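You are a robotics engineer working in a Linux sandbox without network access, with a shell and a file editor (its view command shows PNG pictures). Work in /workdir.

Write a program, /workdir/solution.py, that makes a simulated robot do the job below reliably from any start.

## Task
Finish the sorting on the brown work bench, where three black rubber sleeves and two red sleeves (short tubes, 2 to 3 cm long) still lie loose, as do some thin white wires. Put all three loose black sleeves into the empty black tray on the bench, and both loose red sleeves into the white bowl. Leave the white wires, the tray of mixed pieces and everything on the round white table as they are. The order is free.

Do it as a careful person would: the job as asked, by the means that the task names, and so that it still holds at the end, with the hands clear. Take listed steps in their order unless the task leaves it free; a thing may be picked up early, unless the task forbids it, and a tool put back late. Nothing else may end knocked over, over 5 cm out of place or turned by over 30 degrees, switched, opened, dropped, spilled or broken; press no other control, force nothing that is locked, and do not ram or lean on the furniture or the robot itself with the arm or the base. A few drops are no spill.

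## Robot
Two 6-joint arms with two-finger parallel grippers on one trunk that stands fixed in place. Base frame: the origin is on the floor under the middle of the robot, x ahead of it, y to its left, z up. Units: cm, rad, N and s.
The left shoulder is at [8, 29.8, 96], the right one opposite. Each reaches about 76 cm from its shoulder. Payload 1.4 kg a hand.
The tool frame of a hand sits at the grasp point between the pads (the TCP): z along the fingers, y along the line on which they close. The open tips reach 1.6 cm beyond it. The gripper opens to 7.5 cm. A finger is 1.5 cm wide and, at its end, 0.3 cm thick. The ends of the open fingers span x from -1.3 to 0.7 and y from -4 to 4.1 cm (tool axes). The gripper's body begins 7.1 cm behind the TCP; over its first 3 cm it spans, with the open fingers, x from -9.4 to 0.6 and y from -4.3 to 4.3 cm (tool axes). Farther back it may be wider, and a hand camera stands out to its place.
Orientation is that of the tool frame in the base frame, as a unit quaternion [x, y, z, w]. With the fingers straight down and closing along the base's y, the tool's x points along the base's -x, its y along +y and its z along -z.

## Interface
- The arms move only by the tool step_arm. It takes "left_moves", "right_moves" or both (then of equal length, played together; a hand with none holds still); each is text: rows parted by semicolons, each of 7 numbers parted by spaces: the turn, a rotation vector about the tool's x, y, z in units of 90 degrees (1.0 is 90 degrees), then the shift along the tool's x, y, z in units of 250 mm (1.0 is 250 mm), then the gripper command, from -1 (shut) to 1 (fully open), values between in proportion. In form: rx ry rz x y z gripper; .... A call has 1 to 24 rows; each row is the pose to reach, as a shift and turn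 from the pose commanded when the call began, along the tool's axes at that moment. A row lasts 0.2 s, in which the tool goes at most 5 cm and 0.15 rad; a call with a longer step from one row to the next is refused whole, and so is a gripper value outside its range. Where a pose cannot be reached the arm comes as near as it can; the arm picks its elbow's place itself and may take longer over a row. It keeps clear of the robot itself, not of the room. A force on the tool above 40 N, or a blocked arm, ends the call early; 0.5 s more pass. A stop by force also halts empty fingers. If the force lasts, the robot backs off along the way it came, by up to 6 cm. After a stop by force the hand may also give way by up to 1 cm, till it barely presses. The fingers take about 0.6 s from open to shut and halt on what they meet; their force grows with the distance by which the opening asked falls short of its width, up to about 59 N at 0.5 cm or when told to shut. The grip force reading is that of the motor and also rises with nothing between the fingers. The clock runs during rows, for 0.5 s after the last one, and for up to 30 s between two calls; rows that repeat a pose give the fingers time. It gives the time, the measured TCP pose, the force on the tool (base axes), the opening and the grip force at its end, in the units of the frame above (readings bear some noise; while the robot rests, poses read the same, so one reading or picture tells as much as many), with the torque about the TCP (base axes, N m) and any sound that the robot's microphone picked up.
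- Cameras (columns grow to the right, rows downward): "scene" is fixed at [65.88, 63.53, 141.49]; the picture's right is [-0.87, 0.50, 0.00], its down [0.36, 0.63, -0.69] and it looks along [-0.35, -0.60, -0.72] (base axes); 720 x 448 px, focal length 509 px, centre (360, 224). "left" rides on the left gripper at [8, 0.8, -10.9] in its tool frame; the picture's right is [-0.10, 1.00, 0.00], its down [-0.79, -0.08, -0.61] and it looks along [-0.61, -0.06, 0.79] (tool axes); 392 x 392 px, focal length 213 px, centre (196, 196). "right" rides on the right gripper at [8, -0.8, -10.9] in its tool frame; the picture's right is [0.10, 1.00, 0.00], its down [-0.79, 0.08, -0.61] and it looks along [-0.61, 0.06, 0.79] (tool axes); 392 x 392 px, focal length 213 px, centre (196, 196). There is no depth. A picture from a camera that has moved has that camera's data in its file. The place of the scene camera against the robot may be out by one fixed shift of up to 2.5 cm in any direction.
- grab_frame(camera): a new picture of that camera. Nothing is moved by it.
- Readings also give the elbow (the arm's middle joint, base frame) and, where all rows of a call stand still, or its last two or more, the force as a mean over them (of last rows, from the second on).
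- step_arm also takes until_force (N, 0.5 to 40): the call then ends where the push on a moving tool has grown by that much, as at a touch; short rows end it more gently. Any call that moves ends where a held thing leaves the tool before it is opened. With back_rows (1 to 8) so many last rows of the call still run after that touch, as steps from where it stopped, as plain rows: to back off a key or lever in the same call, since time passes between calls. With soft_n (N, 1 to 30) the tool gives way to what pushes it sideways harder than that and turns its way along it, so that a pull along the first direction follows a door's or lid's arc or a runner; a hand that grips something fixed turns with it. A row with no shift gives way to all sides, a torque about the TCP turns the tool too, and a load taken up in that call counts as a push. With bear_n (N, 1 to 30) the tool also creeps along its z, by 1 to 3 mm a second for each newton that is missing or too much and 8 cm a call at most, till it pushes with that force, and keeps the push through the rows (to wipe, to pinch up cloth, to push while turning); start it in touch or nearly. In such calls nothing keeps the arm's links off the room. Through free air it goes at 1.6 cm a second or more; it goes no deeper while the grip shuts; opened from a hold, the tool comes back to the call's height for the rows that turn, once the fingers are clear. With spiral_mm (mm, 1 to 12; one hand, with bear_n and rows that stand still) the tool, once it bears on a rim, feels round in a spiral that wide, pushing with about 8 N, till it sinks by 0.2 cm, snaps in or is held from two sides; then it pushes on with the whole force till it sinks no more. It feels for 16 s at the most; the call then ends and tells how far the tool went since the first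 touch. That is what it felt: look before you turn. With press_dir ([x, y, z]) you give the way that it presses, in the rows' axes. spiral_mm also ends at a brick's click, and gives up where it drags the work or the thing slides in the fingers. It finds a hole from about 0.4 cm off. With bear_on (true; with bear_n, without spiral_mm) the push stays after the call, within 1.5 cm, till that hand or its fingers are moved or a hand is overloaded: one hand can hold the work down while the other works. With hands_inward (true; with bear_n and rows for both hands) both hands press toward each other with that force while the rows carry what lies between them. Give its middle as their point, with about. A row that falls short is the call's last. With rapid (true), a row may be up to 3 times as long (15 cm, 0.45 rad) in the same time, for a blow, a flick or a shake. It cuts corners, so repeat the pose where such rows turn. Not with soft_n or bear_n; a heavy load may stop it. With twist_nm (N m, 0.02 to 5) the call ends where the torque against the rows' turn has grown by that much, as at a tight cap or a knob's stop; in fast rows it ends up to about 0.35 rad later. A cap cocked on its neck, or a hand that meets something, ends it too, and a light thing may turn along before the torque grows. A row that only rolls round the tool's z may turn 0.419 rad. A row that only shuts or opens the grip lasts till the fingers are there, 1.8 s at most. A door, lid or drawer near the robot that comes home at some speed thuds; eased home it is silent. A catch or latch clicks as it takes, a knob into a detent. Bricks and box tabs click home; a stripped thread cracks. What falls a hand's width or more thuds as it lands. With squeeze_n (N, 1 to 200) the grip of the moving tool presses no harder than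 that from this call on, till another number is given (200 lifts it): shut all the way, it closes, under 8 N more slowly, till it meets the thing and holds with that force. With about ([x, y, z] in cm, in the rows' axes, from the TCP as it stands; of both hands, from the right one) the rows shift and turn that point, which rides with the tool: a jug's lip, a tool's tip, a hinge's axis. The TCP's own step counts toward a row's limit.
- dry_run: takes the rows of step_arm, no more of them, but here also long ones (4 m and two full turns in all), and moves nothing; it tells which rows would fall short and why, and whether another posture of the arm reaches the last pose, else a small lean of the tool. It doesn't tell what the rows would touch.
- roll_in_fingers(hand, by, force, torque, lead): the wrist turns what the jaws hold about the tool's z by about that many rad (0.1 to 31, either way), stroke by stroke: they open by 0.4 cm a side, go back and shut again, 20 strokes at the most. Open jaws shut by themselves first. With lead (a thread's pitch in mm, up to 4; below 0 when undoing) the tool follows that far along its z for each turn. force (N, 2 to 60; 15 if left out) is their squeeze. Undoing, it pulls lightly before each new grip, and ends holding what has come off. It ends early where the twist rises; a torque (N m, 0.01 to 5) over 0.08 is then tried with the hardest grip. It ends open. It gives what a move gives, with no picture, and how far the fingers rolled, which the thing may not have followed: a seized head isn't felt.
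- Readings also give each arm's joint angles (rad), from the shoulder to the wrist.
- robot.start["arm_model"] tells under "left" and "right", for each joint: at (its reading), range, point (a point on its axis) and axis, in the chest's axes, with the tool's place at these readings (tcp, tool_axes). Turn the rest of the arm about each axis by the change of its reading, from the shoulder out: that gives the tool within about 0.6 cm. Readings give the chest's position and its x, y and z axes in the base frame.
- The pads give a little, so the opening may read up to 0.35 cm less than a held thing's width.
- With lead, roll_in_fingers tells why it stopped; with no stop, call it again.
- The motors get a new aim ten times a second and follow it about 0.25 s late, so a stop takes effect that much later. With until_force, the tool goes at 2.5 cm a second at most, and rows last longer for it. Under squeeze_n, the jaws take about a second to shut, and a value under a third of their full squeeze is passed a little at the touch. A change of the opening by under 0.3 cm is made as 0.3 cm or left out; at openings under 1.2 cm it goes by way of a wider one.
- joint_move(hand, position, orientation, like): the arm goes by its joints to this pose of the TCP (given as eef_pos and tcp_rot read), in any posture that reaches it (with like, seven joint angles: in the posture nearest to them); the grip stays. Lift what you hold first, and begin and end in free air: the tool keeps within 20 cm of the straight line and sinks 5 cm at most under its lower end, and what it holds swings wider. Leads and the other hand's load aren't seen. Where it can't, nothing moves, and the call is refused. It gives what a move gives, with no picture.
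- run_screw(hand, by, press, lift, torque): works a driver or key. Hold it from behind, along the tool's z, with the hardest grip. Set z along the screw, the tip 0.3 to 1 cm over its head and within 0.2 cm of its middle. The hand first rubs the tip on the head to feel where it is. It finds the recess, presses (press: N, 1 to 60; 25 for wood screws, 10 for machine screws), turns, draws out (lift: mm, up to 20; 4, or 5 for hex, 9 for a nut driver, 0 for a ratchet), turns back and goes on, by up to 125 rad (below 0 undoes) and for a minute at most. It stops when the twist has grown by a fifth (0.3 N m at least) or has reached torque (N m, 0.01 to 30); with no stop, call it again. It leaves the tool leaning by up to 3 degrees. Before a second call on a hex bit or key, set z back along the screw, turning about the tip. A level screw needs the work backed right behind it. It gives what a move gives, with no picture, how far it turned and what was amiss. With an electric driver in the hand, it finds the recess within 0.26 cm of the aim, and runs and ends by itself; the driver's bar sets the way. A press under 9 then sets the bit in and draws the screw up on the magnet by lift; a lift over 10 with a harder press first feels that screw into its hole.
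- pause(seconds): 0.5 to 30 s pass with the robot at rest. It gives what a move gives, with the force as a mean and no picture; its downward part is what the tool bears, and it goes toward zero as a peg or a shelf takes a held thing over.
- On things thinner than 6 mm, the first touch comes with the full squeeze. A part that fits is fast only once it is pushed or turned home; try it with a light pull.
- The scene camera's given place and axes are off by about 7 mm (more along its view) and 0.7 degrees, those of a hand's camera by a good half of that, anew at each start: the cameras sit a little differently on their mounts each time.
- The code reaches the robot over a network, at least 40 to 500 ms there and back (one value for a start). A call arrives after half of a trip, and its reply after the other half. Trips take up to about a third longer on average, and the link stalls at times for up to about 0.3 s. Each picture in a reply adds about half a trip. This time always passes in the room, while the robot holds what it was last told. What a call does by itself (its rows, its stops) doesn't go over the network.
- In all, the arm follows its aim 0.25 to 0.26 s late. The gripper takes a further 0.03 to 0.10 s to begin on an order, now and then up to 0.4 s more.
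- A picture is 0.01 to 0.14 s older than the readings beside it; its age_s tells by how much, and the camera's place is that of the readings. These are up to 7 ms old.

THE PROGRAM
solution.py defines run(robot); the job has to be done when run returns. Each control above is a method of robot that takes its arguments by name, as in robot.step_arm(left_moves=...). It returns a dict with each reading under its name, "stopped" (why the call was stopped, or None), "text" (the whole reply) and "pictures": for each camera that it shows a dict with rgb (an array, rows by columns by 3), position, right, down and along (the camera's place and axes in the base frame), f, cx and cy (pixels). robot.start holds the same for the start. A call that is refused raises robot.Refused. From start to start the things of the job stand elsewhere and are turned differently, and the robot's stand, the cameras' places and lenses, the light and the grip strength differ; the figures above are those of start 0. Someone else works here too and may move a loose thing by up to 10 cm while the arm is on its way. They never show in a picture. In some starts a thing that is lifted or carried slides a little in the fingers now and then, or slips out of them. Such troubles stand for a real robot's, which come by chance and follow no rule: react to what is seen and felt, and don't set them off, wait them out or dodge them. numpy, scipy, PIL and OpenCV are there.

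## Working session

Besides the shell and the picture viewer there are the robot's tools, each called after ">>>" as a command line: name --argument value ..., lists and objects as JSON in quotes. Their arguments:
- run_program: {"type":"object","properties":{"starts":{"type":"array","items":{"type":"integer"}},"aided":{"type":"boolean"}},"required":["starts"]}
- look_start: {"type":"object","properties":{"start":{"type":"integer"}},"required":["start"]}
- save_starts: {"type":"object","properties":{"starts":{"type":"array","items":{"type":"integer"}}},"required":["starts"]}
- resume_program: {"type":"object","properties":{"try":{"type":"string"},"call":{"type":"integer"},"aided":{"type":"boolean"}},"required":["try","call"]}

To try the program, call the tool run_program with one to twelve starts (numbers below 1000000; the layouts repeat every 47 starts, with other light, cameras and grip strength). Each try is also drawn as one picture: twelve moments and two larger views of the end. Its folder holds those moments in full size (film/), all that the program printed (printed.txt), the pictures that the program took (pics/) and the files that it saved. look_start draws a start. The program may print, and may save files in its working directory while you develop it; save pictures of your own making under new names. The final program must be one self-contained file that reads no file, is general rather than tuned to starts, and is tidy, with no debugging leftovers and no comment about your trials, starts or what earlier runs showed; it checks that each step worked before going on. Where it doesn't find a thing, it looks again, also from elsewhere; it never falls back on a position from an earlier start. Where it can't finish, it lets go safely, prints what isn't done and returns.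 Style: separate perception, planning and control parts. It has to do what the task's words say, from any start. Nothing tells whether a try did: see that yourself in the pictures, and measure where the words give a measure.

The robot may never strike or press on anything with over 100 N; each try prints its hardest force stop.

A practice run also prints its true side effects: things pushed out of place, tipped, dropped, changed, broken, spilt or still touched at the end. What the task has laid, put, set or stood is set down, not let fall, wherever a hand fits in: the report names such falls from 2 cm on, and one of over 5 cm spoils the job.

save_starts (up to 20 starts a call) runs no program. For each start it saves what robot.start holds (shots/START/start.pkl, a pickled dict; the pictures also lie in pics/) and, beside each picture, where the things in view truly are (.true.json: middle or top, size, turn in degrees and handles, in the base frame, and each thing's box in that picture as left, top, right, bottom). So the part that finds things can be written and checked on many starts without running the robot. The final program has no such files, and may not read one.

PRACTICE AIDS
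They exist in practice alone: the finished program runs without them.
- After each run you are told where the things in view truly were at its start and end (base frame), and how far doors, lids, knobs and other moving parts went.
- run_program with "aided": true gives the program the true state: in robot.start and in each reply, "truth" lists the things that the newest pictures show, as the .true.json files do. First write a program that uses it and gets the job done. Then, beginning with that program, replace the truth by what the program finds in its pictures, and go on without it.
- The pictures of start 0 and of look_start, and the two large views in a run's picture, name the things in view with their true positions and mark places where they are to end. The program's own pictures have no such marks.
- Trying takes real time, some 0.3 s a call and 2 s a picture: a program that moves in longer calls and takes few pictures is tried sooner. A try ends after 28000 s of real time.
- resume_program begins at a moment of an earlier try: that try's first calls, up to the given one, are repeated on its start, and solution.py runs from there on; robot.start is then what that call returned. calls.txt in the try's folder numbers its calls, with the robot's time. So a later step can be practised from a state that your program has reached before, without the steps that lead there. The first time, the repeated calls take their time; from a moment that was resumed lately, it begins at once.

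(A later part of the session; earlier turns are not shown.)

```bash
cd /workdir; cat src/a_geometry.py src/b1_detect.py
```

```text
"""Sort the loose sleeves on the bench: black ones into the empty tray, red ones into the bowl.

The readings of the arms are some degrees off, so the program first calibrates both arms and
all cameras on the small things that lie on the bench. It then looks again before every grasp
and every release, and feels for the surface instead of trusting a height.

Lengths are in cm and angles in rad. A posture is the six angles of an arm.
"""
import contextlib
import itertools
from dataclasses import dataclass, field

import cv2
import numpy as np
from scipy.ndimage import map_coordinates
from scipy.spatial import cKDTree
from scipy.spatial.transform import Rotation

# ---------------------------------------------------------------------------------------------
# The job and the sizes of its things
# ---------------------------------------------------------------------------------------------

BENCH_Z = 72.0
SIDES = {"left": 1, "right": -1}
JOB = {"black": ("tray", 3), "red": ("bowl", 2)}
LENGTH = {"black": 2.9, "red": 2.3, "wire": 5.8}
RADIUS = {"black": 0.57, "red": 0.37, "wire": 0.14}
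WORK_AREA = np.array([[26.0, -56.0], [92.0, 56.0]])
UP = np.array([0.0, 0.0, 1.0])


# ---------------------------------------------------------------------------------------------
# Geometry
# ---------------------------------------------------------------------------------------------

def turn(axis, angle):
    """Rotation matrices about base axis 0, 1 or 2, for an array of angles."""
    angle = np.asarray(angle, float)
    i, j = (axis + 1) % 3, (axis + 2) % 3
    matrix = np.zeros(angle.shape + (3, 3))
    matrix[..., axis, axis] = 1
    matrix[..., i, i] = matrix[..., j, j] = np.cos(angle)
    matrix[..., j, i] = np.sin(angle)
    matrix[..., i, j] = -np.sin(angle)
    return matrix


def small_turn(angles):
    return turn(0, angles[..., 0]) @ turn(1, angles[..., 1]) @ turn(2, angles[..., 2])


def hand_axes(bearing, tilt, swing, roll):
    """Tool axes: fingers down, tilted outward along the bearing, swung to the left, rolled."""
    down = np.diag([-1.0, 1.0, -1.0])
    return turn(2, bearing) @ turn(1, -tilt) @ turn(0, swing) @ down @ turn(2, roll)


def rotate(axes, vector):
    return (axes @ np.asarray(vector, float)[..., None])[..., 0]


def norm(vectors):
    return np.linalg.norm(vectors, axis=-1)


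def heading(angle):
    return np.stack([np.cos(angle), np.sin(angle)], -1)


def at_height(xy, z):
    xy = np.asarray(xy, float)
    return np.concatenate([xy, np.broadcast_to(z, xy.shape[:-1])[..., None]], -1)


class Kinematics:
    """Closed-form kinematics of one arm, for arrays of postures or poses.

    A posture is: bearing, rise of the upper arm, elbow, wrist pitch, swing and roll.
    """

    JOINTS = [0, 1, 3, 4, 5, 6]

    def __init__(self, model, chest):
        points = np.array(model["point"])[self.JOINTS] + chest
        axes = np.array(model["axis"])[self.JOINTS]
        tcp = np.array(model["tcp"]) + chest
        tool = Rotation.from_matrix(np.array(model["tool_axes"]).T).as_matrix()
        wrist = points[4] + axes[4] * ((points[5] - points[4]) @ axes[4])
        self.base = points[0] * [1, 1, 0]
        self.wrist_in_tool = tool.T @ (wrist - tcp)
        chain = np.array([*points[1:4], wrist]) - self.base
        chain = chain @ np.cross(axes[1], UP) + 1j * chain[:, 2]
        self.shoulder, self.links = chain[0], np.abs(np.diff(chain))
        sense = np.sign([axes[0, 2], -1, -1, -1, axes[4] @ np.cross(tool[:, 2], axes[1]),
                         axes[5] @ tool[:, 2]])
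        travel = (np.array(model["range"]).T - model["at"])[:, self.JOINTS] * sense
        self.low, self.high = self.inverse(tcp, tool) + np.sort(travel, axis=0)

    def joints(self, posture):
        """Places of the shoulder, the elbow, the forearm's end and the wrist."""
        links = self.links * np.exp(1j * np.cumsum(posture[..., 1:4], -1))
        chain = self.shoulder + np.cumsum(np.insert(links, 0, 0, axis=-1), -1)
        outward = heading(posture[..., 0])[..., None, :]
        return self.base + at_height(chain.real[..., None] * outward, chain.imag)

    def forward(self, posture):
        tilt = posture[..., 1:4].sum(-1) + np.pi / 2
        axes = hand_axes(posture[..., 0], tilt, posture[..., 4], posture[..., 5])
        return self.joints(posture)[..., 3, :] - axes @ self.wrist_in_tool, axes

    def inverse(self, position, axes):
        """The posture for a tool pose; the elbow is straight where the pose is too far."""
        wrist = position + axes @ self.wrist_in_tool - self.base
        bearing = np.arctan2(wrist[..., 1], wrist[..., 0])
        local = turn(2, -bearing) @ axes
        tilt = np.arctan2(local[..., 0, 2], -local[..., 2, 2])
        swing = np.arcsin(np.clip(local[..., 1, 2], -1, 1))
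        roll = np.arctan2(local[..., 1, 0], local[..., 1, 1])
        pitch = tilt - np.pi / 2
        upper, fore, last = self.links
        span = norm(wrist[..., :2]) + 1j * wrist[..., 2] - last * np.exp(1j * pitch) - self.shoulder
        cosine = (np.abs(span) ** 2 - upper ** 2 - fore ** 2) / (2 * upper * fore)
        bend = np.arccos(np.clip(cosine, -1, 1))
        rise = np.angle(span) + np.arctan2(fore * np.sin(bend), upper + fore * np.cos(bend))
        return np.stack([bearing, rise, -bend, pitch - rise + bend, swing, roll], -1)

    def leeway(self, posture):
        """How far a posture is from the nearest joint limit or from a stretched elbow."""
        limits = np.minimum(posture - self.low, self.high - posture).min(-1)
        return np.minimum(limits, -posture[..., 2] - 0.2)

    def sag(self, posture):
        """How far the joints give under the arm's own weight, unseen by the motors."""
        reach = norm((self.joints(posture)[..., 3, :] - self.base)[..., :2])
        give = np.zeros_like(posture)
        give[..., 1] = -0.0005 * (reach - 37)
        give[..., 3] = -0.016 * np.cos(posture[..., 1:4].sum(-1))
        give[..., 4] = -0.016 * posture[..., 4]
        return give

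    def bearing(self, xy):
        offset = np.asarray(xy)[..., :2] - self.base[:2]
        return np.arctan2(offset[..., 1], offset[..., 0])


def gripper_blocks(opening):
    """The fingers and their rail as blocks of 2 x 2 x 2 corners, in the tool frame."""
    finger = [(1.6, -0.8, 0.5, 0.25), (0.4, -1.4, 0.5, 0.45), (-1.2, -3.0, 0.55, 0.75),
              (-4.2, -5.8, 0.6, 2.0), (-6.0, -9.2, 0.6, 2.7), (-7.1, -9.4, 0.6, 2.7)]
    stacks = [[(z, back, front, side * opening / 2, side * (opening / 2 + thickness))
               for z, back, front, thickness in finger] for side in (-1, 1)]
    stacks.append([(z, -9.4, 0.6, -4.4, 4.4) for z in (-7.1, -10.0)])
    return np.array([[[[(x, y, z) for y in sides] for x in (back, front)]
                      for z, back, front, *sides in pair]
                     for stack in stacks for pair in zip(stack, stack[1:])])


@dataclass(frozen=True)
class VesselShape:
    """An open vessel whose rim is a rounded square; one with no straight part is round."""
    straight: float
    corner: float
    profile: tuple

    @property
    def height(self):
        return self.profile[-1][1]

    @property
    def floor(self):
        return self.profile[0][1]

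    def outside(self, local):
        """Distance beyond the rim of points in the vessel's own plan; negative inside."""
        excess = np.abs(local) - self.straight
        return norm(np.maximum(excess, 0)) + np.minimum(excess.max(-1), 0) - self.corner

    def surface(self, outside):
        """Height of the vessel's upper surface over the bench."""
        return np.interp(outside, *zip(*self.profile), right=0)

    def outline(self, grow=0.0):
        arc = self.straight + (self.corner + grow) * heading(np.linspace(0, np.pi / 2, 12))
        quarter = np.vstack([arc[0] * [1, 0], arc, arc[-1] * [0, 1]]) @ [1, 1j]
        run = np.concatenate([[0], np.cumsum(np.abs(np.diff(quarter)))])
        quarter = np.interp((np.arange(14) + 0.5) / 14 * run[-1], run, quarter)
        points = np.concatenate([quarter * 1j ** k for k in range(4)])
        return np.column_stack([points.real, points.imag])


VESSELS = {
    "bowl": VesselShape(0.0, 7.5, ((-4.5, 0.9), (-3.0, 1.8), (-1.8, 3.2), (-0.9, 5.0),
                                   (-0.4, 6.8), (0.0, 6.8))),
    "tray": VesselShape(6.9, 1.75, ((-2.0, 0.4), (-0.9, 5.5), (0.0, 5.5))),
}
VESSELS["mixed"] = VESSELS["tray"]


def sighted_height(kind):
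    """Height of the point by which a thing is located: a sleeve's middle, a rim's centre."""
    return BENCH_Z + (VESSELS[kind].height if kind in VESSELS else RADIUS[kind])


def placed(plan, poses, z):
    """Points of a plan, laid at poses (x, y, yaw) and at a height."""
    points = plan @ [1, 1j] * np.exp(1j * poses[..., 2:]) + poses[..., :1] + 1j * poses[..., 1:2]
    return at_height(np.stack([points.real, points.imag], -1), z)


def grid(*axes):
    return np.stack(np.meshgrid(*axes, indexing="ij"), -1).reshape(-1, len(axes))


# ---------------------------------------------------------------------------------------------
# Perception: finding things in one picture
# ---------------------------------------------------------------------------------------------

MIN_SLEEVE = {"black": 0.6, "red": 0.52}
MIN_VESSEL = 0.6


@dataclass
class Camera:
    position: np.ndarray
    axes: np.ndarray
    focal: float
    centre: np.ndarray

    def depth(self, points):
        return (points - self.position) @ self.axes[:, 2]

    def project(self, points):
        local = (points - self.position[..., None, :]) @ self.axes
        return local[..., :2] / np.maximum(local[..., 2:], 0.5) * self.focal + self.centre

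    def on_plane(self, pixels, z):
        rays = at_height((pixels - self.centre) / self.focal, 1.0) @ self.axes.T
        return self.position + rays * (z - self.position[2]) / np.minimum(rays[..., 2:], -1e-3)


@dataclass
class Sighting:
    kind: str
    pixel: np.ndarray
    yaw: float
    score: float


def in_work_area(points):
    return ((points[..., :2] > WORK_AREA[0]) & (points[..., :2] < WORK_AREA[1])).all(-1)


def climb(score, poses, steps):
    """Refine the best of some poses (x, y, yaw) on ever finer grids."""
    for step in steps:
        best = poses[score(poses, step[0]).argmax()]
        poses = best + grid(*[np.arange(-2, 3)] * 3) * [step[0], step[0], step[1]] / 2
    scores = score(poses, steps[-1][0])
    return poses[scores.argmax()], scores.max()


class Picture:
    """A camera frame, with masks of what is clear of the arms, and free of vessels as well."""

    def __init__(self, rgb, camera):
        self.camera = camera
        colour = cv2.GaussianBlur(np.asarray(rgb, np.float32), (0, 0), 0.8) + 6
        self.red, self.green, self.blue = colour.transpose(2, 0, 1)
        self.warmth = np.log(2 * self.red / (self.green + self.blue))
        self.light = np.log(self.blue)
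        self.clear, self.free = np.ones((2, *self.light.shape), np.uint8)

    def _hide(self, corners, margin, masks):
        corners = corners[self.camera.depth(corners) > 1]
        if len(corners):
            hull = cv2.convexHull(self.camera.project(corners).round().astype(np.int32))
            for mask in masks:
                cv2.fillConvexPoly(mask, hull, 0)
                cv2.polylines(mask, [hull], True, 0, 2 * margin)

    def hide_limb(self, corners, margin):
        self._hide(corners, margin, (self.clear, self.free))

    def sample(self, image, points):
        pixels = self.camera.project(points)
        return map_coordinates(image, [pixels[..., 1], pixels[..., 0]], np.float32, order=1)

    def shows(self, points):
        """Whether a sleeve at each of the points would be plain to see."""
        around = points[:, None] + at_height(grid([-1.8, 0, 1.8], [-1.8, 0, 1.8]), 0.0)
        rays = self.camera.position - points
        return ((self.sample(self.free, around).min(-1) > 0.9) & (rays[:, 2] > 0.4 * norm(rays))
                & (self.camera.focal > 3.8 * self.camera.depth(points)))

    def _sighting(self, kind, pose, score):
        pixel = self.camera.project(at_height([pose[:2]], sighted_height(kind)))[0]
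        return Sighting(kind, pixel, pose[2], score)

    def find_vessel(self, kind, near=None):
        """Fit a rim: the bowl is brighter than the bench, a tray greyer.

        The empty tray is told from the one of mixed pieces by its smooth inside.
        """
        shape, z = VESSELS[kind], sighted_height(kind)
        feature = self.light / 0.4 if kind == "bowl" else -self.warmth / 0.12
        rough = np.abs(self.light - cv2.medianBlur(self.light, 5)) > 0.07
        unlike = (rough | (self.warmth > np.median(self.warmth[self.free > 0]) + 0.05)) * 1.0
        middle = grid(np.linspace(-4.5, 4.5, 8), np.linspace(-4.5, 4.5, 8))

        def score(poses, reach):
            inner, outer = (placed(shape.outline(d), poses, z) for d in (-reach, reach))
            seen = self.sample(self.free, inner) * self.sample(self.free, outer)
            edge = np.tanh(self.sample(feature, inner) - self.sample(feature, outer))
            clutter = self.sample(unlike * self.free, placed(middle, poses, z)).mean(-1)
            if kind == "mixed":
                clutter = 2 * np.maximum(0.3 - clutter, 0)
            return (edge * seen).mean(-1) / np.maximum(seen.mean(-1), 0.7) - clutter

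        low, high = WORK_AREA + [[10, -9], [0, 9]] if near is None else (near - 14, near + 14)
        poses = grid(np.arange(low[0], high[0], 1.4), np.arange(low[1], high[1], 1.4),
                     np.arange(0, np.pi / 2, 0.175) if shape.straight else [0])
        pose, quality = climb(score, poses, [(1.1, 0.14), (0.6, 0.07), (0.35, 0.035), (0.3, 0.02)])
        return self._sighting(kind, pose, quality), pose

    def hide_vessel(self, kind, pose):
        shape = VESSELS[kind]
        levels = [(shape.profile[0][0] + 1, 0), (-0.5, shape.height / 2), (0.2, shape.height)]
        self._hide(np.vstack([placed(shape.outline(grow), pose, BENCH_Z + height)
                              for grow, height in levels]), 1, (self.free,))

    def find_small_things(self):
        """Sightings of sleeves and of single wires, and the pixels of all wires."""
        rows, columns = np.indices(self.free.shape)
        places = self.camera.on_plane(np.dstack([columns, rows]), BENCH_Z)
        bench = in_work_area(places) & (self.free > 0)
        if not bench.any():
            return [], np.zeros((0, 2))

        def contrast(image, low, high):
            """Excess over the bench around, which itself varies only from low to high."""
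            offset = image - np.median(image[bench])
            levels = np.interp(offset * self.free, (low, high), (0.5, 255)).astype(np.uint8)
            return offset - low - cv2.medianBlur(levels, 51) * (high - low) / 255

        grey, bright = -contrast(self.warmth, -0.1, 0.05), contrast(self.light, -0.45, 1.5)
        redness = (self.red - 1.8 * self.green + 0.8 * self.blue) / np.exp(self.light - bright)
        redness = contrast(redness, -1.0, 1.0) * np.interp(self.red, (235, 255), (1, 3))
        red = np.clip((redness - 0.15) / 0.4, 0, 1)
        black = np.clip((grey - 0.05) / 0.14, 0, 1)
        pixels_per_cm = self.camera.focal / norm(places - self.camera.position)
        white = np.clip((bright - np.interp(pixels_per_cm, (5, 10), (0.55, 1.0))) / 0.3, 0, 1)
        wires, litter = self._find_wires((bright > 0.45) & (grey > 0.08) & bench)
        return (self._find_sleeves("black", black * (1 - white), black, bench)
                + self._find_sleeves("red", red, np.maximum(red, white), bench) + wires), litter

    def _silhouette(self, kind, poses, along, across, margin):
        """Points on the silhouettes of lying sleeves, given as fractions of their half sizes."""
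        centres = at_height(poses[:, :2], sighted_height(kind))
        axes = at_height(heading(poses[:, 2]), 0.0)
        sight = centres - self.camera.position
        sight /= norm(sight)[:, None]
        side = np.cross(axes, sight)
        sine = norm(side)[:, None]
        side /= sine
        bulge = RADIUS[kind] * np.sqrt(np.abs(1 - sine ** 2) * (1 - across ** 2))
        lengthwise = along * (LENGTH[kind] / 2 * sine + bulge + margin)
        return (centres[:, None] + lengthwise[..., None] * np.cross(sight, side)[:, None]
                + (across * (RADIUS[kind] + margin))[:, None] * side[:, None])

    def _find_sleeves(self, kind, colour, not_bench, bench):
        inside = grid(np.linspace(-0.88, 0.88, 7), [-0.75, -0.25, 0.25, 0.75]).T
        spread = np.linspace(-0.75, 0.75, 5)
        around = np.vstack([grid([-1, 1], spread, [0.12, 0.3, 0.55]),
                            grid(spread, [-1, 1], [0.12, 0.3, 0.55])]).T
        colour, not_bench = colour * self.free, np.where(self.free, not_bench, 0.4)

        def score(poses, _):
            return (self.sample(colour, self._silhouette(kind, poses, *inside, 0)).mean(-1)
                    - self.sample(not_bench, self._silhouette(kind, poses, *around)).mean(-1))

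        blobs = cv2.GaussianBlur(colour, (0, 0), 2) - cv2.GaussianBlur(not_bench, (0, 0), 14)
        peaks = (blobs == cv2.dilate(blobs, np.ones((11, 11)))) & (blobs > 0.3) & bench
        seeds = np.argwhere(peaks)[np.argsort(-blobs[peaks])[:40], ::-1]
        nearby = grid(np.arange(-1.2, 1.3, 0.4), np.arange(-1.2, 1.3, 0.4), np.arange(0, 3.1, 0.39))
        fits = [climb(score, nearby + [x, y, 0], [(0.35, 0.35), (0.16, 0.16), (0.06, 0.06)])
                for x, y, _ in self.camera.on_plane(seeds, sighted_height(kind))]
        kept = []
        for pose, quality in sorted(fits, key=lambda fit: -fit[1]):
            whole = self.sample(self.clear, self._silhouette(kind, pose[None], *around)).mean() > 0.9
            if (whole and quality > MIN_SLEEVE[kind]
                    and all(norm(pose[:2] - other[:2]) > 1.5 for other, _ in kept)):
                kept.append((pose, quality))
        return [self._sighting(kind, pose, quality) for pose, quality in kept]

    def _find_wires(self, mask):
        count, labels, stats, _ = cv2.connectedComponentsWithStats(mask.astype(np.uint8))
        thickness = cv2.distanceTransform(mask.astype(np.uint8), cv2.DIST_L2, 3)
        wires, litter = [], [np.zeros((0, 2))]
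        for label in np.flatnonzero(stats[1:count, cv2.CC_STAT_AREA] > 12) + 1:
            blob = labels == label
            pixels = np.argwhere(blob)[:, ::-1]
            points = self.camera.on_plane(pixels, sighted_height("wire"))
            middle = points.mean(0)
            axes = np.linalg.eigh(np.cov(points[:, :2].T))[1]
            local = (points - middle)[:, :2] @ axes
            width, length = np.ptp(local, axis=0)
            radius = (thickness[blob].max() - 1) * self.camera.depth(middle) / self.camera.focal
            if length < 3.5 or radius > 0.4:
                continue
            litter.append(pixels[::3])
            if abs(length - LENGTH["wire"]) < 0.7 and width < 1.3 and self.shows(points).all():
                centre = middle[:2] + axes[:, 1] * (local[:, 1].min() + length / 2)
                wires.append(self._sighting("wire", [*centre, 0.0], 1.0))
        return wires, np.vstack(litter)


def camera_shift(mount, frames):
    """How far a hand camera sits from its given place, judged by the outline of the fingers.

    frames holds pictures of the empty hand with their openings; the shift is in camera axes.
    """
    edges = [((0.48, 0.25, 1.6), (0.53, 0.72, -1.16), 8, 1),
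             ((0.53, 0.72, -1.16), (0.57, 1.96, -4.2), 12, 1),
             ((0.45, 0.05, 1.6), (-0.79, 0.0, 1.6), 4, -1),
             ((-0.79, 0.0, 1.6), (-4.58, 0.18, -2.8), 14, -1)]
    points = np.vstack([np.linspace(a, b, count) for a, b, count, _ in edges])
    outward = np.vstack([[(0, sense, 0)] * count for _, _, count, sense in edges])
    pictures = [Picture(rgb, mount) for rgb, _ in frames]
    features = [np.log(picture.red) + picture.warmth for picture in pictures]

    def score(shifts, reach):
        total = 0
        for feature, (_, opening) in zip(features, frames):
            for mirror in ([1, 1, 1], [1, -1, 1]):
                rims = [(points + outward * d + [0, opening / 2, 0]) * mirror for d in (reach, -reach)]
                pixels = mount.project(np.array(rims)[:, None] - (shifts @ mount.axes.T)[:, None])
                beside, finger = map_coordinates(feature, [pixels[..., 1], pixels[..., 0]], order=1)
                total = total + np.tanh((beside - finger) / 0.8).mean(-1)
        return total

    across = np.arange(-1.35, 1.4, 0.15)
    shifts = grid(across, across, np.arange(-1.2, 1.3, 0.4))
    return climb(score, shifts, [(0.18, 0.4), (0.1, 0.2), (0.06, 0.1)])[0]
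```

```bash
cd /workdir; cat src/b2_world.py
```

```text
# ---------------------------------------------------------------------------------------------
# Perception: one estimate of the robot's errors and of where the things lie
# ---------------------------------------------------------------------------------------------

@dataclass(eq=False)
class Thing:
    """Something seen at rest. Once it has moved, it is a new thing."""
    kind: str
    xy: np.ndarray
    yaw: float
    column: int
    vantages: list = field(default_factory=list)
    missed: int = 0
    present: bool = True

    @property
    def seen(self):
        """From how many places it was seen; only what lies on the bench fits two of them."""
        return len(self.vantages)

    @property
    def pose(self):
        return np.array([*self.xy, self.yaw])

    @property
    def point(self):
        return at_height(self.xy, sighted_height(self.kind))

    def in_plan(self, points):
        return (points[..., :2] - self.xy) @ turn(2, self.yaw)[:2, :2]


@dataclass
class View:
    source: str
    posture: np.ndarray
    pixels: dict = field(default_factory=dict)


class WorldModel:
    """Bundle adjustment over all pictures and touches.

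    The scene camera has an unknown shift and turn. Each arm has unknown joint offsets, a shift,
    and a shift and turn of its camera on the hand.
    """

    SCENE_PRIOR = [1.5] * 3 + [0.012] * 3
    ARM_PRIOR = [0.012, 0.012, 0.022, 0.075, 0.03, 0.05] + [0.3, 0.3, 0.4, 0.08, 0.08, 0.3] + [0.008] * 3
    PRIOR = np.array(SCENE_PRIOR + ARM_PRIOR * 2)
    ERRORS = {"scene": slice(0, 6), "left": slice(6, 21), "right": slice(21, 36)}
    SIGHTING_ERROR = {"black": 0.1, "red": 0.08, "wire": 0.18, "bowl": 0.2, "tray": 0.2,
                      "mixed": 0.6}
    JOINT_PLAY = np.array([0.003, 0.001, 0.0015, 0.003, 0.003, 0.003])
    TOUCH_ERROR = 0.12

    def __init__(self, start, arms):
        self.kinematics = {side: arm.kinematics for side, arm in arms.items()}
        self.mounts, self.home = {}, {}
        for source, data in start["pictures"].items():
            position = np.array(data["position"])
            axes = np.column_stack([data["right"], data["down"], data["along"]])
            if source in arms:
                kinematics = self.kinematics[source]
                tcp, tool = kinematics.forward(arms[source].posture)
                position, axes = tool.T @ (position - tcp), tool.T @ axes
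                self.home[source] = kinematics.inverse(kinematics.base + [34, 0, 85],
                                                       hand_axes(0, 0, 0, 0))
            self.mounts[source] = Camera(position, axes, data["f"],
                                         np.array([data["cx"], data["cy"]]) - 0.5)
        self.shifts = {source: np.zeros(3) for source in self.mounts}
        self.finger_frames = {side: [] for side in arms}
        self.errors = np.zeros(len(self.PRIOR))
        self.covariance = np.diag(self.PRIOR ** 2)
        self.things, self.views, self.touches, self.litter = [], [], [], []

    def present(self, *kinds):
        return [t for t in self.things if t.present and (not kinds or t.kind in kinds)]

    def vessel(self, kind):
        return next(iter(self.present(kind)), None)

    def _shift(self, side, errors):
        """The joint offsets turn the hand, but leave it in place in the middle of its range."""
        forward, home = self.kinematics[side].forward, self.home[side]
        return errors[..., 6:9] + forward(home)[0] - forward(home + errors[..., :6])[0]

    def tool_pose(self, side, posture, errors=None):
        """Where the tool truly is when the motors read a posture."""
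        errors = self.errors[self.ERRORS[side]] if errors is None else errors
        kinematics, posture = self.kinematics[side], posture + errors[..., :6]
        position, axes = kinematics.forward(posture + kinematics.sag(posture))
        return position + self._shift(side, errors), axes

    def posture_for(self, side, position, axes):
        """What the motors must read for the tool to be truly at a pose."""
        errors = self.errors[self.ERRORS[side]]
        posture = self.kinematics[side].inverse(position - self._shift(side, errors), axes)
        return posture - self.kinematics[side].sag(posture) - errors[:6]

    def camera(self, source, posture, errors=None):
        errors = self.errors[self.ERRORS[source]] if errors is None else errors
        mount = self.mounts[source]
        position = mount.position + rotate(mount.axes, self.shifts[source] + errors[..., -6:-3])
        axes = small_turn(errors[..., -3:])
        if source in SIDES:
            tcp, tool = self.tool_pose(source, posture, errors)
            position, axes = tcp + rotate(tool @ axes, position), tool @ axes
        return Camera(position, axes @ mount.axes, mount.focal, mount.centre)

    def predict(self, view, things):
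        """Pixels of things in a view, their derivatives by all unknowns, and their noise."""
        part, step = self.ERRORS[view.source], 1e-5
        errors = self.errors[part]
        camera = self.camera(view.source, view.posture)
        varied = self.camera(view.source, view.posture, errors + step * np.eye(len(errors)))
        points = np.array([thing.point for thing in things])
        pixels = camera.project(points)
        slopes = np.zeros((len(things), 2, len(self.errors) + 2 * len(self.things)))
        slopes[:, :, part] = np.moveaxis(varied.project(points) - pixels, 0, -1) / step
        for axis, shift in enumerate(step * np.eye(3)[:2]):
            columns = [thing.column + axis for thing in things]
            slopes[range(len(things)), :, columns] = (camera.project(points + shift) - pixels) / step
        blur = np.array([self.SIGHTING_ERROR[thing.kind] for thing in things])
        noise = np.hypot(0.5, blur * camera.focal / np.maximum(camera.depth(points), 1))
        slopes, noise = slopes.reshape(2 * len(things), -1), np.diag(np.repeat(noise, 2) ** 2)
        if view.source in SIDES:
            play = slopes[:, part][:, :6] * self.JOINT_PLAY
            noise += play @ play.T
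        return pixels, slopes, noise

    def _residuals(self):
        """Weighted misfits with their derivatives; outliers count for little."""
        for view in self.views:
            if view.pixels:
                pixels, slopes, noise = self.predict(view, list(view.pixels))
                misfit = np.array(list(view.pixels.values())) - pixels
                noise += np.diag(np.repeat(norm(misfit) / 3, 2) ** 2)
                weight = np.linalg.inv(np.linalg.cholesky(noise))
                yield weight @ misfit.ravel(), weight @ slopes
        for side, posture, point, z in self.touches:
            part, step = self.ERRORS[side], 1e-5
            tcp, tool = self.tool_pose(side, posture, self.errors[part] + step * np.eye(16, 15, -1))
            heights = (tcp + tool @ point)[:, 2]
            slopes = np.zeros((1, len(self.errors) + 2 * len(self.things)))
            slopes[0, part] = (heights[1:] - heights[0]) / step
            weight = 1 / np.hypot(self.TOUCH_ERROR, (z - heights[0]) / 2.5)
            yield (z - heights[:1]) * weight, slopes * weight

    def _solve(self):
        stiffness = np.concatenate([self.PRIOR ** -2, np.full(2 * len(self.things), 1e-3)])
        for _ in range(5):
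            matrix = np.diag(stiffness)
            pull = -stiffness * np.pad(self.errors, (0, 2 * len(self.things)))
            for misfit, slopes in self._residuals():
                matrix += slopes.T @ slopes
                pull += slopes.T @ misfit
            self.covariance = np.linalg.inv(matrix)
            change = self.covariance @ pull
            self.errors = self.errors + change[:len(self.errors)]
            for thing in self.things:
                thing.xy = thing.xy + change[thing.column:thing.column + 2]
            if change @ pull < 0.05:
                return

    def _match(self, view, sightings):
        """The jointly most likely pairing of known things with sightings."""
        camera = self.camera(view.source, view.posture)
        things = [thing for thing in self.present() if camera.depth(thing.point) > 3
                  and (np.abs(camera.project(thing.point) / camera.centre - 1) < 1.3).all()]
        if not things or not sightings:
            return {}
        expected, slopes, noise = self.predict(view, things)
        uncertainty = slopes @ self.covariance @ slopes.T + noise
        alike = np.array([[s.kind == thing.kind for s in sightings] for thing in things])
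        pixels, each = np.array([s.pixel for s in sightings]), np.arange(len(things))

        def odds(mean, spread):
            own = spread.reshape(len(things), 2, len(things), 2)[each, :, each]
            misfit = pixels - mean[:, None]
            distance = (misfit @ np.linalg.inv(own) * misfit).sum(-1)
            return 11 - (distance + np.log(np.linalg.det(own))[:, None]) / 2

        def grow(i, j):
            mean, spread, left, pairs, total = expected, uncertainty, alike.copy(), {}, 0
            gains = odds(mean, spread)
            while gains[i, j] > 0:
                pairs[things[i]], total = sightings[j], total + gains[i, j]
                left[i, :] = left[:, j] = False
                rows = slice(2 * i, 2 * i + 2)
                gain = spread[:, rows] @ np.linalg.inv(spread[rows, rows])
                mean = mean + (gain @ (pixels[j] - mean[i])).reshape(-1, 2)
                spread = spread - gain @ spread[rows]
                spread[rows, rows] = np.eye(2)
                gains = np.where(left, odds(mean, spread), -1)
                i, j = np.unravel_index(gains.argmax(), gains.shape)
            return total, pairs

        seeds = np.argwhere(alike & (odds(expected, uncertainty) > 0))
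        return max((grow(*seed) for seed in seeds), key=lambda h: h[0], default=(0, {}))[1]

    def _hide_arm(self, picture, side, posture, opening, own):
        tcp, tool = self.tool_pose(side, posture)
        for block in gripper_blocks(opening):
            picture.hide_limb(tcp + block.reshape(-1, 3) @ tool.T, 5)
        if own:
            picture.free[int(picture.free.shape[0] * 0.75):] = 0
            return
        bones = [*self.kinematics[side].joints(posture), tcp + tool @ [-4.4, 0, -11],
                 tcp + tool @ [7, 0, -12]]
        cube = grid(*[[-3.5, 3.5]] * 3)
        for a, b in zip(bones, bones[1:]):
            picture.hide_limb(np.vstack([a + cube, b + cube]), 2)

    def _detect(self, view, rgb, hands):
        picture = Picture(rgb, self.camera(view.source, view.posture))
        for side, (posture, opening) in hands.items():
            self._hide_arm(picture, side, posture, opening, side == view.source)
        sightings = []
        for kind in VESSELS:
            known = self.vessel(kind)
            sighting, pose = picture.find_vessel(kind, known and known.xy)
            if sighting.score > MIN_VESSEL:
                sightings.append(sighting)
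                picture.hide_vessel(kind, pose)
            elif known:
                picture.hide_vessel(kind, known.pose)
        small, litter = picture.find_small_things()
        return picture, sightings + small, litter

    def observe(self, source, rgb, hands):
        """Take in a frame; returns its picture and where it shows which things.

        hands gives each arm's posture and opening. The frame is read again for as long as it
        changes the idea of where its own camera is.
        """
        view = View(source, hands[source][0] if source in hands else None)
        self.views.append(view)
        if source in hands and hands[source][1] > 2 and len(self.finger_frames[source]) < 7:
            self.finger_frames[source].append((rgb, hands[source][1]))
            self.shifts[source] = camera_shift(self.mounts[source], self.finger_frames[source])
        for _ in range(3):
            picture, sightings, litter = self._detect(view, rgb, hands)
            pairs = self._match(view, sightings)
            view.pixels = {thing: sighting.pixel for thing, sighting in pairs.items()}
            self._solve()
            camera = self.camera(source, view.posture)
            if np.abs(camera.axes - picture.camera.axes).max() < 0.01:
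                break
        for sighting in sightings:
            if not any(sighting is paired for paired in pairs.values()):
                pairs[self._add_thing(sighting, camera)] = sighting
        for thing, sighting in pairs.items():
            view.pixels[thing] = sighting.pixel
            thing.yaw, thing.missed = sighting.yaw, 0
            if all(norm(camera.position - vantage) > 8 for vantage in thing.vantages):
                thing.vantages.append(camera.position)
        for thing in self.present(*LENGTH):
            if thing not in pairs and picture.shows(thing.point[None])[0]:
                thing.missed += 1
                thing.present = thing.missed < min(thing.seen, 2)
        self.litter.append((view, litter))
        self._solve()
        camera = self.camera(source, view.posture)
        return picture, {thing: camera.on_plane(pixel, thing.point[2])[:2]
                         for thing, pixel in view.pixels.items()}

    def _add_thing(self, sighting, camera):
        xy = camera.on_plane(sighting.pixel, sighted_height(sighting.kind))[:2]
        for other in self.present(sighting.kind):
            if other.kind in VESSELS or norm(other.xy - xy) < 1.2:
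                other.present = False
        column = len(self.errors) + 2 * len(self.things)
        self.things.append(Thing(sighting.kind, xy, sighting.yaw, column))
        return self.things[-1]

    def note_touch(self, side, posture, point, z):
        """A point of the tool has met a level surface of known height."""
        self.touches.append((side, posture, point, z))
        self._solve()

    def wire_points(self):
        return np.vstack([self.camera(view.source, view.posture).on_plane(pixels, BENCH_Z + 0.14)
                          for view, pixels in self.litter])
```

```bash
cd /workdir; cat src/c_plan.py src/d_control.py
```

```text
# ---------------------------------------------------------------------------------------------
# Planning
# ---------------------------------------------------------------------------------------------

TRAVEL_Z = BENCH_Z + 9.5
HOVER = 4.5
PINCH = np.array([-0.15, 0.0, 1.2])
MARGINS = np.array([0.2, 0.55, 0.9, 1.4])


def hand_points(opening):
    """Points all over the gripper, its camera and the camera's stick, in the tool frame."""
    boxes = [grid([7.4, 10.6], [-2.3, 2.3], [-13.6, -10.6]), grid([0, 8], [-1, 1], [-13, -11.4])]
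    points = []
    for block in [*gripper_blocks(opening), *np.reshape(boxes, (-1, 2, 2, 2, 3))]:
        for axis in range(3):
            first, last = block.take(0, axis), block.take(-1, axis)
            block = np.linspace(first, last, 2 + int(norm(last - first).max() / 1.6), axis=axis)
        skin = np.ones(block.shape[:3], bool)
        skin[1:-1, 1:-1, 1:-1] = False
        points.append(block[skin])
    return np.unique(np.vstack(points).round(3), axis=0)


def lowest(axes, points):
    """Height over the TCP of the lowest of some points of the tool."""
    return (axes[..., 2, :] @ points.T).min(-1)


def sleeve_points(kind, centre, direction):
    return centre + np.linspace(-0.5, 0.5, 5)[:, None] * LENGTH[kind] * direction


def wall_table(shape):
    """Heights that clear a vessel's wall by each margin, from 9 cm inside its rim, mm by mm."""
    outside = np.arange(-90, 20) / 10
    wall = outside[(outside > shape.profile[0][0] + 0.15) & (outside <= 0)]
    room = MARGINS[:, None, None] ** 2 - (outside[:, None] - wall) ** 2
    return np.where(room >= 0, BENCH_Z + shape.surface(wall) + np.sqrt(np.abs(room)), 0).max(-1)


def shortfall(margin, least, ample):
    """A cost that is 0 for an ample margin, 1 at the least one and infinite below that."""
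    return np.where(margin < least, np.inf, (np.maximum(ample - margin, 0) / (ample - least)) ** 2)


def cheapest(costs, surcharge):
    """Index and cost of the best candidate; the slow surcharge is reckoned only as needed."""
    order, best, least = np.argsort(costs), None, np.inf
    for first in range(0, len(order), 100):
        batch = order[first:first + 100]
        if costs[batch[0]] >= least:
            break
        total = costs[batch] + surcharge(batch)
        if total.min() < least:
            best, least = batch[total.argmin()], total.min()
    return best, least


@dataclass
class Target:
    """A true tool pose at which the fingers shut or open, and their opening when open."""
    position: np.ndarray
    axes: np.ndarray
    opening: float
    cost: float

    @property
    def hover(self):
        return self.position - HOVER * self.axes[:, 2]


@dataclass
class Load:
    """A sleeve in the fingers, as points along its axis in the tool frame."""
    kind: str
    points: np.ndarray

    @property
    def width(self):
        return max(np.ptp(self.points[:, 1]), 2 * RADIUS[self.kind])


class Planner:
    def __init__(self, world):
        self.world = world
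        self.walls = {kind: wall_table(shape) for kind, shape in VESSELS.items()}
        self.hand = hand_points(3.0)
        self.tried = []

    def _leeway(self, side, positions, axes, offsets):
        postures = [self.world.posture_for(side, positions + offset, axes) for offset in offsets]
        return self.world.kinematics[side].leeway(np.array(postures)).min(0)

    def _overlap(self, points):
        """For each margin, how far each set of points must rise to clear the vessels' walls."""
        rise = np.zeros((len(MARGINS), len(points)))
        for vessel in self.world.present(*VESSELS):
            if norm(points[:, 0, :2] - vessel.xy).min() < 36:
                outside = VESSELS[vessel.kind].outside(vessel.in_plan(points))
                heights = self.walls[vessel.kind].take((outside * 10 + 90.5).astype(int), 1, mode="clip")
                rise = np.maximum(rise, (heights - points[..., 2]).max(-1))
        return rise

    def _litter(self, sleeves):
        """A search tree over the wires and some sleeves."""
        points = [sleeve_points(s.kind, s.point, at_height(heading(s.yaw), 0.0)) for s in sleeves]
        return cKDTree(np.vstack([self.world.wire_points(), *points]))

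    def grasp(self, side, sleeve, xy, posture):
        """The best way to pinch a sleeve: across it if possible, else by its two ends."""
        options = [self._grasp(side, sleeve, xy, posture, endwise) for endwise in (False, True)]
        return min(filter(None, options), key=lambda target: target.cost, default=None)

    def _grasp(self, side, sleeve, xy, posture, endwise):
        width = LENGTH[sleeve.kind] if endwise else 2 * RADIUS[sleeve.kind]
        opening = width + 1.8
        hand = hand_points(opening)
        flip, skew, lean, tilt = np.radians(grid([0, 180], range(-24, 25, 12), range(-24, 25, 4),
                                                 range(-40, 41, 8))).T
        axes = (turn(2, sleeve.yaw + flip + skew + endwise * np.pi / 2) @ turn(0, lean)
                @ hand_axes(0, tilt, 0, 0))
        positions = at_height(xy - (axes @ PINCH)[:, :2], BENCH_Z - lowest(axes, hand))
        leeway = self._leeway(side, positions, axes, (-2 * UP, 3 * UP, -HOVER * axes[:, :, 2]))
        raised_tip = np.abs(np.sin(lean)) * (width + 0.3) / RADIUS[sleeve.kind]
        costs = (3 * endwise + (skew / 0.3) ** 2 + (tilt / 0.7) ** 2
                 + 4 * shortfall(-raised_tip, -1.25, 0) + 2 * shortfall(leeway, 0.04, 0.25)
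                 + 0.3 * norm(self.world.posture_for(side, positions, axes) - posture))
        for earlier in self.tried:
            if norm(earlier.position[:2] - xy) < 2:
                costs += 1 + 1.5 * np.exp(-2 * ((axes - earlier.axes) ** 2).sum((1, 2)))
        litter = self._litter([s for s in self.world.present(*JOB) if norm(s.xy - xy) > 1.2])

        def surcharge(batch):
            points = positions[batch, None] + hand @ axes[batch].swapaxes(1, 2)
            sweep = [points - back * axes[batch, None, :, 2] for back in (0, HOVER / 2, HOVER)]
            tight = (self._overlap(np.hstack(sweep)) > 0).sum(0)
            nearest = litter.query(points[:, hand[:, 2] > -2])[0].min(-1)
            return np.array([0, 0.7, 3, 8, np.inf])[tight] + 12 * shortfall(nearest, 0, 1.5)

        best, cost = cheapest(costs, surcharge)
        return None if best is None else Target(positions[best], axes[best], opening, cost)

    @staticmethod
    def load(sleeve, xy, grasp):
        """How a sleeve will sit in the fingers once they have squared it up."""
        direction = at_height(heading(sleeve.yaw), 0.0) @ grasp.axes
        direction *= [0, 1, 0] if abs(direction[1]) > 0.7 else [1, 0, 1]
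        centre = (at_height(xy, sleeve.point[2]) - grasp.position) @ grasp.axes * [1, 0, 1]
        return Load(sleeve.kind, sleeve_points(sleeve.kind, centre, direction / norm(direction)))

    def into_vessel(self, side, load, vessel, taken, posture):
        """How to set a load down in a vessel, away from the offsets that are taken."""
        shape = VESSELS[vessel.kind]
        plan = grid(np.arange(-6.3, 6.4, 0.9), np.arange(-6.3, 6.4, 0.9))
        plan = plan[shape.outside(plan) < -2.2]
        costs = 2 * shortfall(-shape.outside(plan), 2.2, 2.5 - shape.profile[0][0])
        spots = placed(plan, vessel.pose, BENCH_Z + shape.floor)
        for offset in taken:
            costs += 3 * shortfall(norm(spots[:, :2] - vessel.xy - offset), 0, 4)
        return self._set_down(side, load, spots, costs, posture)

    def onto_bench(self, side, load, posture):
        """How to set a load down on a free part of the bench that both arms reach."""
        front = min(thing.xy[0] for thing in self.world.things if thing.seen > 1)
        spots = at_height(grid(max(front + 3, 38) + np.arange(0, 12, 2), range(-10, 11, 2)), BENCH_Z)
        costs = (0.15 * norm(spots[:, :2] - [40, 0])
                 + 8 * shortfall(self._litter(self.world.present(*JOB)).query(spots)[0], 3, 6))
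        for vessel in self.world.present(*VESSELS):
            costs += 8 * shortfall(VESSELS[vessel.kind].outside(vessel.in_plan(spots)), 2, 6)
        return self._set_down(side, load, spots, costs, posture)

    def _set_down(self, side, load, spots, spot_costs, posture):
        """Where the hand cannot get right down, it lets go from as low as it can."""
        radius = RADIUS[load.kind]
        opening = load.width + 1.1
        hand = hand_points(opening)
        body = np.vstack([hand, *(load.points + radius * d for d in [*np.eye(3), *-np.eye(3)])])
        index, tilt, swing, roll = grid(range(len(spots)), np.radians(range(0, 86, 5)),
                                        np.radians([-15, 0, 15]),
                                        np.radians([-100, -70, -40, -15, 0, 15, 40, 70, 100])).T
        spots = spots[index.astype(int)]
        axes = hand_axes(self.world.kinematics[side].bearing(spots), tilt, swing, roll)
        positions = at_height((spots - axes @ load.points.mean(0))[:, :2],
                              spots[:, 2] - lowest(axes, body[body[:, 2] > -1]))
        costs = (spot_costs[index.astype(int)] + (tilt / 0.9) ** 2 + (swing / 0.5) ** 2
                 + 1.5 * shortfall(self._leeway(side, positions, axes, (5 * UP,)), 0.04, 0.25)
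                 + 0.3 * norm(self.world.posture_for(side, positions, axes) - posture))

        def surcharge(batch):
            points = positions[batch, None] + body @ axes[batch].swapaxes(1, 2)
            headroom = points[:, body[:, 2] < -3, 2].min(-1) - BENCH_Z
            _, gap, _, roomy = np.maximum(self._overlap(points), MARGINS[:, None] + 0.3 - headroom)
            positions[batch, 2] += gap
            leeway = self._leeway(side, positions[batch], axes[batch], (-UP,))
            return 2.5 * gap + 0.8 * np.minimum(roomy - gap, 2) + 0.5 * shortfall(leeway, 0.04, 0.25)

        best, cost = cheapest(costs, surcharge)
        return None if best is None else Target(positions[best], axes[best], opening, cost)

    def raised(self, side, position, axes, height=TRAVEL_Z):
        """The posture high over a pose; the hand leans outward if it must."""
        kinematics = self.world.kinematics[side]
        outward = turn(2, kinematics.bearing(position))
        leaning = outward @ turn(1, -np.radians(range(0, 60, 2))) @ outward.T @ axes
        positions = position + (axes - leaning) @ PINCH
        positions[:, 2] = np.maximum(positions[:, 2], height - lowest(leaning, self.hand))
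        postures = self.world.posture_for(side, positions, leaning)
        return postures[np.minimum(kinematics.leeway(postures), 0.04).argmax()]

    def shaft(self, side, position, axes):
        """Postures straight up from just over a pose to the travel height."""
        bottom = position[2] + lowest(axes, self.hand)
        return [self.raised(side, position, axes, height)
                for height in np.linspace(min(bottom + 1.5, TRAVEL_Z), TRAVEL_Z, 4)]

    def route(self, side, start, goal):
        """Postures from one high posture to another, arched so that the hand never dips."""
        share = np.linspace(0, 1, 13)
        path = np.linspace(start, goal, len(share))
        for _ in range(40):
            positions, axes = self.world.tool_pose(side, path)
            heights = positions[:, 2] + lowest(axes, self.hand)
            if heights.min() > min(heights[0], heights[-1], TRAVEL_Z) - 0.3:
                break
            path[:, 1] += 0.01 * np.sin(np.pi * share)
        return list(path)

    def parking(self, side):
        kinematics, place = self.world.kinematics[side], np.array([22.0, 36 * SIDES[side], 97])
        return kinematics.inverse(place, hand_axes(kinematics.bearing(place), 0, 0, 0))

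    def in_view(self, side, postures, points):
        """Which points a hand camera would see steeply enough, above or beside its gripper."""
        camera = self.world.camera(side, postures)
        across, down = np.moveaxis(camera.project(points) / camera.centre - 1, -1, 0)
        rays = camera.position[..., None, :] - points
        return ((np.abs(across) < 0.85) & (down > -0.85) & (down < 0.7 * np.abs(across) - 0.3)
                & (rays[..., 2] > 0.55 * norm(rays)))

    def viewpoint(self, side, posture, points, worth):
        """The view that tells most about the arm's errors and about some points of the bench."""
        world, kinematics = self.world, self.world.kinematics[side]
        x, y, z, tilt, swing, roll = grid(range(32, 61, 7), range(-6, 37, 7), [88, 94],
                                          [-0.15, 0.15, 0.45, 0.75], [-0.2, 0.2],
                                          np.linspace(-1.8, 1.8, 9)).T
        places = np.column_stack([x, y * SIDES[side], z])
        axes = hand_axes(kinematics.bearing(places), tilt, swing, roll)
        postures = kinematics.inverse(places, axes)
        usable = (kinematics.leeway(postures) > 0.1) & (z + lowest(axes, self.hand) > TRAVEL_Z + 3)
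        postures = postures[usable]
        marks = [thing for thing in world.present("bowl", "tray", *LENGTH) if not thing.missed]
        visible = self.in_view(side, postures, np.array([t.point for t in marks]).reshape(-1, 3))
        value = self.in_view(side, postures, points) @ worth - 0.15 * norm(postures - posture)

        def information(index):
            things = list(itertools.compress(marks, visible[index]))
            if len(things) < 2:
                return -2
            _, slopes, noise = world.predict(View(side, postures[index]), things)
            before = slopes @ world.covariance @ slopes.T + noise
            return (np.linalg.slogdet(before)[1] - np.linalg.slogdet(noise)[1]) / 2

        shortlist = np.argsort(-(value + 0.5 * np.minimum(visible.sum(1), 5)))[:1200:2]
        return postures[max(shortlist, key=lambda index: value[index] + information(index))]


# ---------------------------------------------------------------------------------------------
# Control
# ---------------------------------------------------------------------------------------------

class Setback(Exception):
    """A step did not go as it was meant to."""


class Arm:
    """Moves one arm. Its postures are those that the motors read."""

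    ROW_SHIFT, ROW_TURN, ROWS_PER_CALL = 3.5, 0.13, 22
    FIRST_SQUEEZE, SQUEEZE = 6, 16

    def __init__(self, robot, side):
        self.robot, self.side, self.reading = robot, side, robot.start
        self.kinematics = Kinematics(robot.start["arm_model"][side],
                                     np.array(robot.start["chest position"]))
        self.command = self.posture
        self.grip = self.opening

    @property
    def position(self):
        return np.array(self.reading[self.side + "_eef_pos"])

    @property
    def posture(self):
        axes = Rotation.from_quat(self.reading[self.side + "_tcp_rot"]).as_matrix()
        return self.kinematics.inverse(self.position, axes)

    @property
    def opening(self):
        return self.reading[self.side + "_opening"]

    def _send(self, postures, **options):
        origin, frame = self.kinematics.forward(self.command)
        positions, axes = self.kinematics.forward(np.array(postures))
        rows = np.column_stack([Rotation.from_matrix(frame.T @ axes).as_rotvec() / (np.pi / 2),
                                (positions - origin) @ frame / 25,
                                np.full(len(postures), np.clip(self.grip / 3.75 - 1, -1, 1))])
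        text = "; ".join(" ".join(f"{value:.5f}" for value in row) for row in rows)
        try:
            self.reading = self.robot.step_arm(**{self.side + "_moves": text}, **options)
        except self.robot.Refused as refusal:
            raise Setback(refusal) from refusal
        self.command = postures[-1]
        if self.reading["stopped"] or norm(self.position - positions[-1]) > 4:
            self.command = self.posture
            raise Setback(self.reading["stopped"] or "the arm fell short")

    def follow(self, waypoints, pace=1.0):
        """Go through the postures, easing in and out."""
        path = np.array([self.command, *waypoints])
        path = np.concatenate([np.linspace(a, b, 40) for a, b in zip(path, path[1:])])
        positions, axes = self.kinematics.forward(path)
        turns = Rotation.from_matrix(axes[:-1].swapaxes(1, 2) @ axes[1:]).magnitude()
        steps = np.maximum(norm(np.diff(positions, axis=0)) / self.ROW_SHIFT, turns / self.ROW_TURN)
        progress = np.concatenate([[0], np.cumsum(steps / pace + 1e-9)])
        for count in itertools.count(1):
            speeds = np.minimum(np.minimum(np.arange(count) + 1, count - np.arange(count)) / 3, 1)
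            if speeds.sum() >= progress[-1]:
                break
        marks = np.cumsum(speeds) / speeds.sum() * progress[-1]
        rows = np.column_stack([np.interp(marks, progress, angles) for angles in path.T])
        for first in range(0, count, self.ROWS_PER_CALL):
            self._send(rows[first:first + self.ROWS_PER_CALL])

    def settle(self):
        """Wait until the hand has come to rest."""
        for _ in range(6):
            before = self.position
            self._send([self.command] * 2)
            if norm(self.position - before) < 0.06:
                return

    def anchor(self):
        """Rows are relative, so state the commanded pose outright wherever it may be in doubt."""
        position, axes = self.kinematics.forward(self.command)
        with contextlib.suppress(self.robot.Refused):
            self.reading = self.robot.joint_move(
                hand=self.side, position=position.tolist(),
                orientation=Rotation.from_matrix(axes).as_quat().tolist())

    def nudge(self, shift):
        kinematics = self.kinematics
        position, axes = kinematics.forward(self.command)
        posture = np.clip(kinematics.inverse(position + shift, axes),
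                          kinematics.low + 0.015, kinematics.high - 0.015)
        if posture[2] > -0.1:
            raise Setback("the arm is stretched out")
        self._send([(self.command + posture) / 2, posture])

    def feel_down(self, goal, overshoot):
        """Lower the hand to a goal and a little beyond; returns the posture of a touch, if any.

        The force reading is too coarse for this: a touch shows as the hand no longer following.
        """
        aim, stalled = self.kinematics.forward(goal)[0], 0.0
        while self.position[2] > aim[2] - overshoot:
            before = self.position
            if not stalled:
                touch = self.posture
            height = before[2] - aim[2]
            step = np.clip(height / 2.5, 0.35, 0.8)
            sideways = np.clip(0.5 * (aim - before)[:2], -0.3, 0.3) * (height > 0.4 and not stalled)
            self.nudge(at_height(sideways, -step))
            stalled = 0.0 if before[2] - self.position[2] > 0.28 * step else stalled + step
            lag = self.position[2] - self.kinematics.forward(self.command)[0][2]
            print('      feel', (self.position - aim).round(2), round(lag, 2), self.reading[self.side + '_contact_force']) #DBG
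            if lag > 3 or (stalled > 1 and lag > 1.2 and height < 0.8):
                self._ease_off(self.kinematics.forward(touch)[0][2], stalled)
                return touch
        return None

    def _ease_off(self, level, pressed):
        """Take the pressure off the fingertips, so that they slide freely over the surface."""
        for step in [pressed] + [0.15] * 12:
            self.nudge(step * UP)
            print('      ease', round(self.position[2] - level, 2), self.reading[self.side + '_contact_force']) #DBG
            if self.position[2] > level - 0.015:
                return

    def set_grip(self, opening, squeeze=SQUEEZE):
        self.grip = opening
        self._send([self.command] * 5, squeeze_n=squeeze)

    def pinch(self, width):
        """Shut gently on a thing; fingers that catch on the bench's edge are eased over it."""
        opening = self.grip
        with contextlib.suppress(Setback):
            self.set_grip(0, self.FIRST_SQUEEZE)
        for _ in range(4):
            print('   pinch', self.opening, self.reading[self.side + '_finger_force']) #DBG
            if self.opening < width + 0.25:
                self.set_grip(0)
                return
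            self._ease_off(self.position[2] + 0.08, 0.15)
            self.set_grip(0, self.FIRST_SQUEEZE)
        self.set_grip(opening)
        raise Setback("the fingers are blocked")

    @property
    def holding(self):
        force = self.reading[self.side + "_finger_force"]
        return self.grip == 0 and self.opening > 0.4 and force > 2
```

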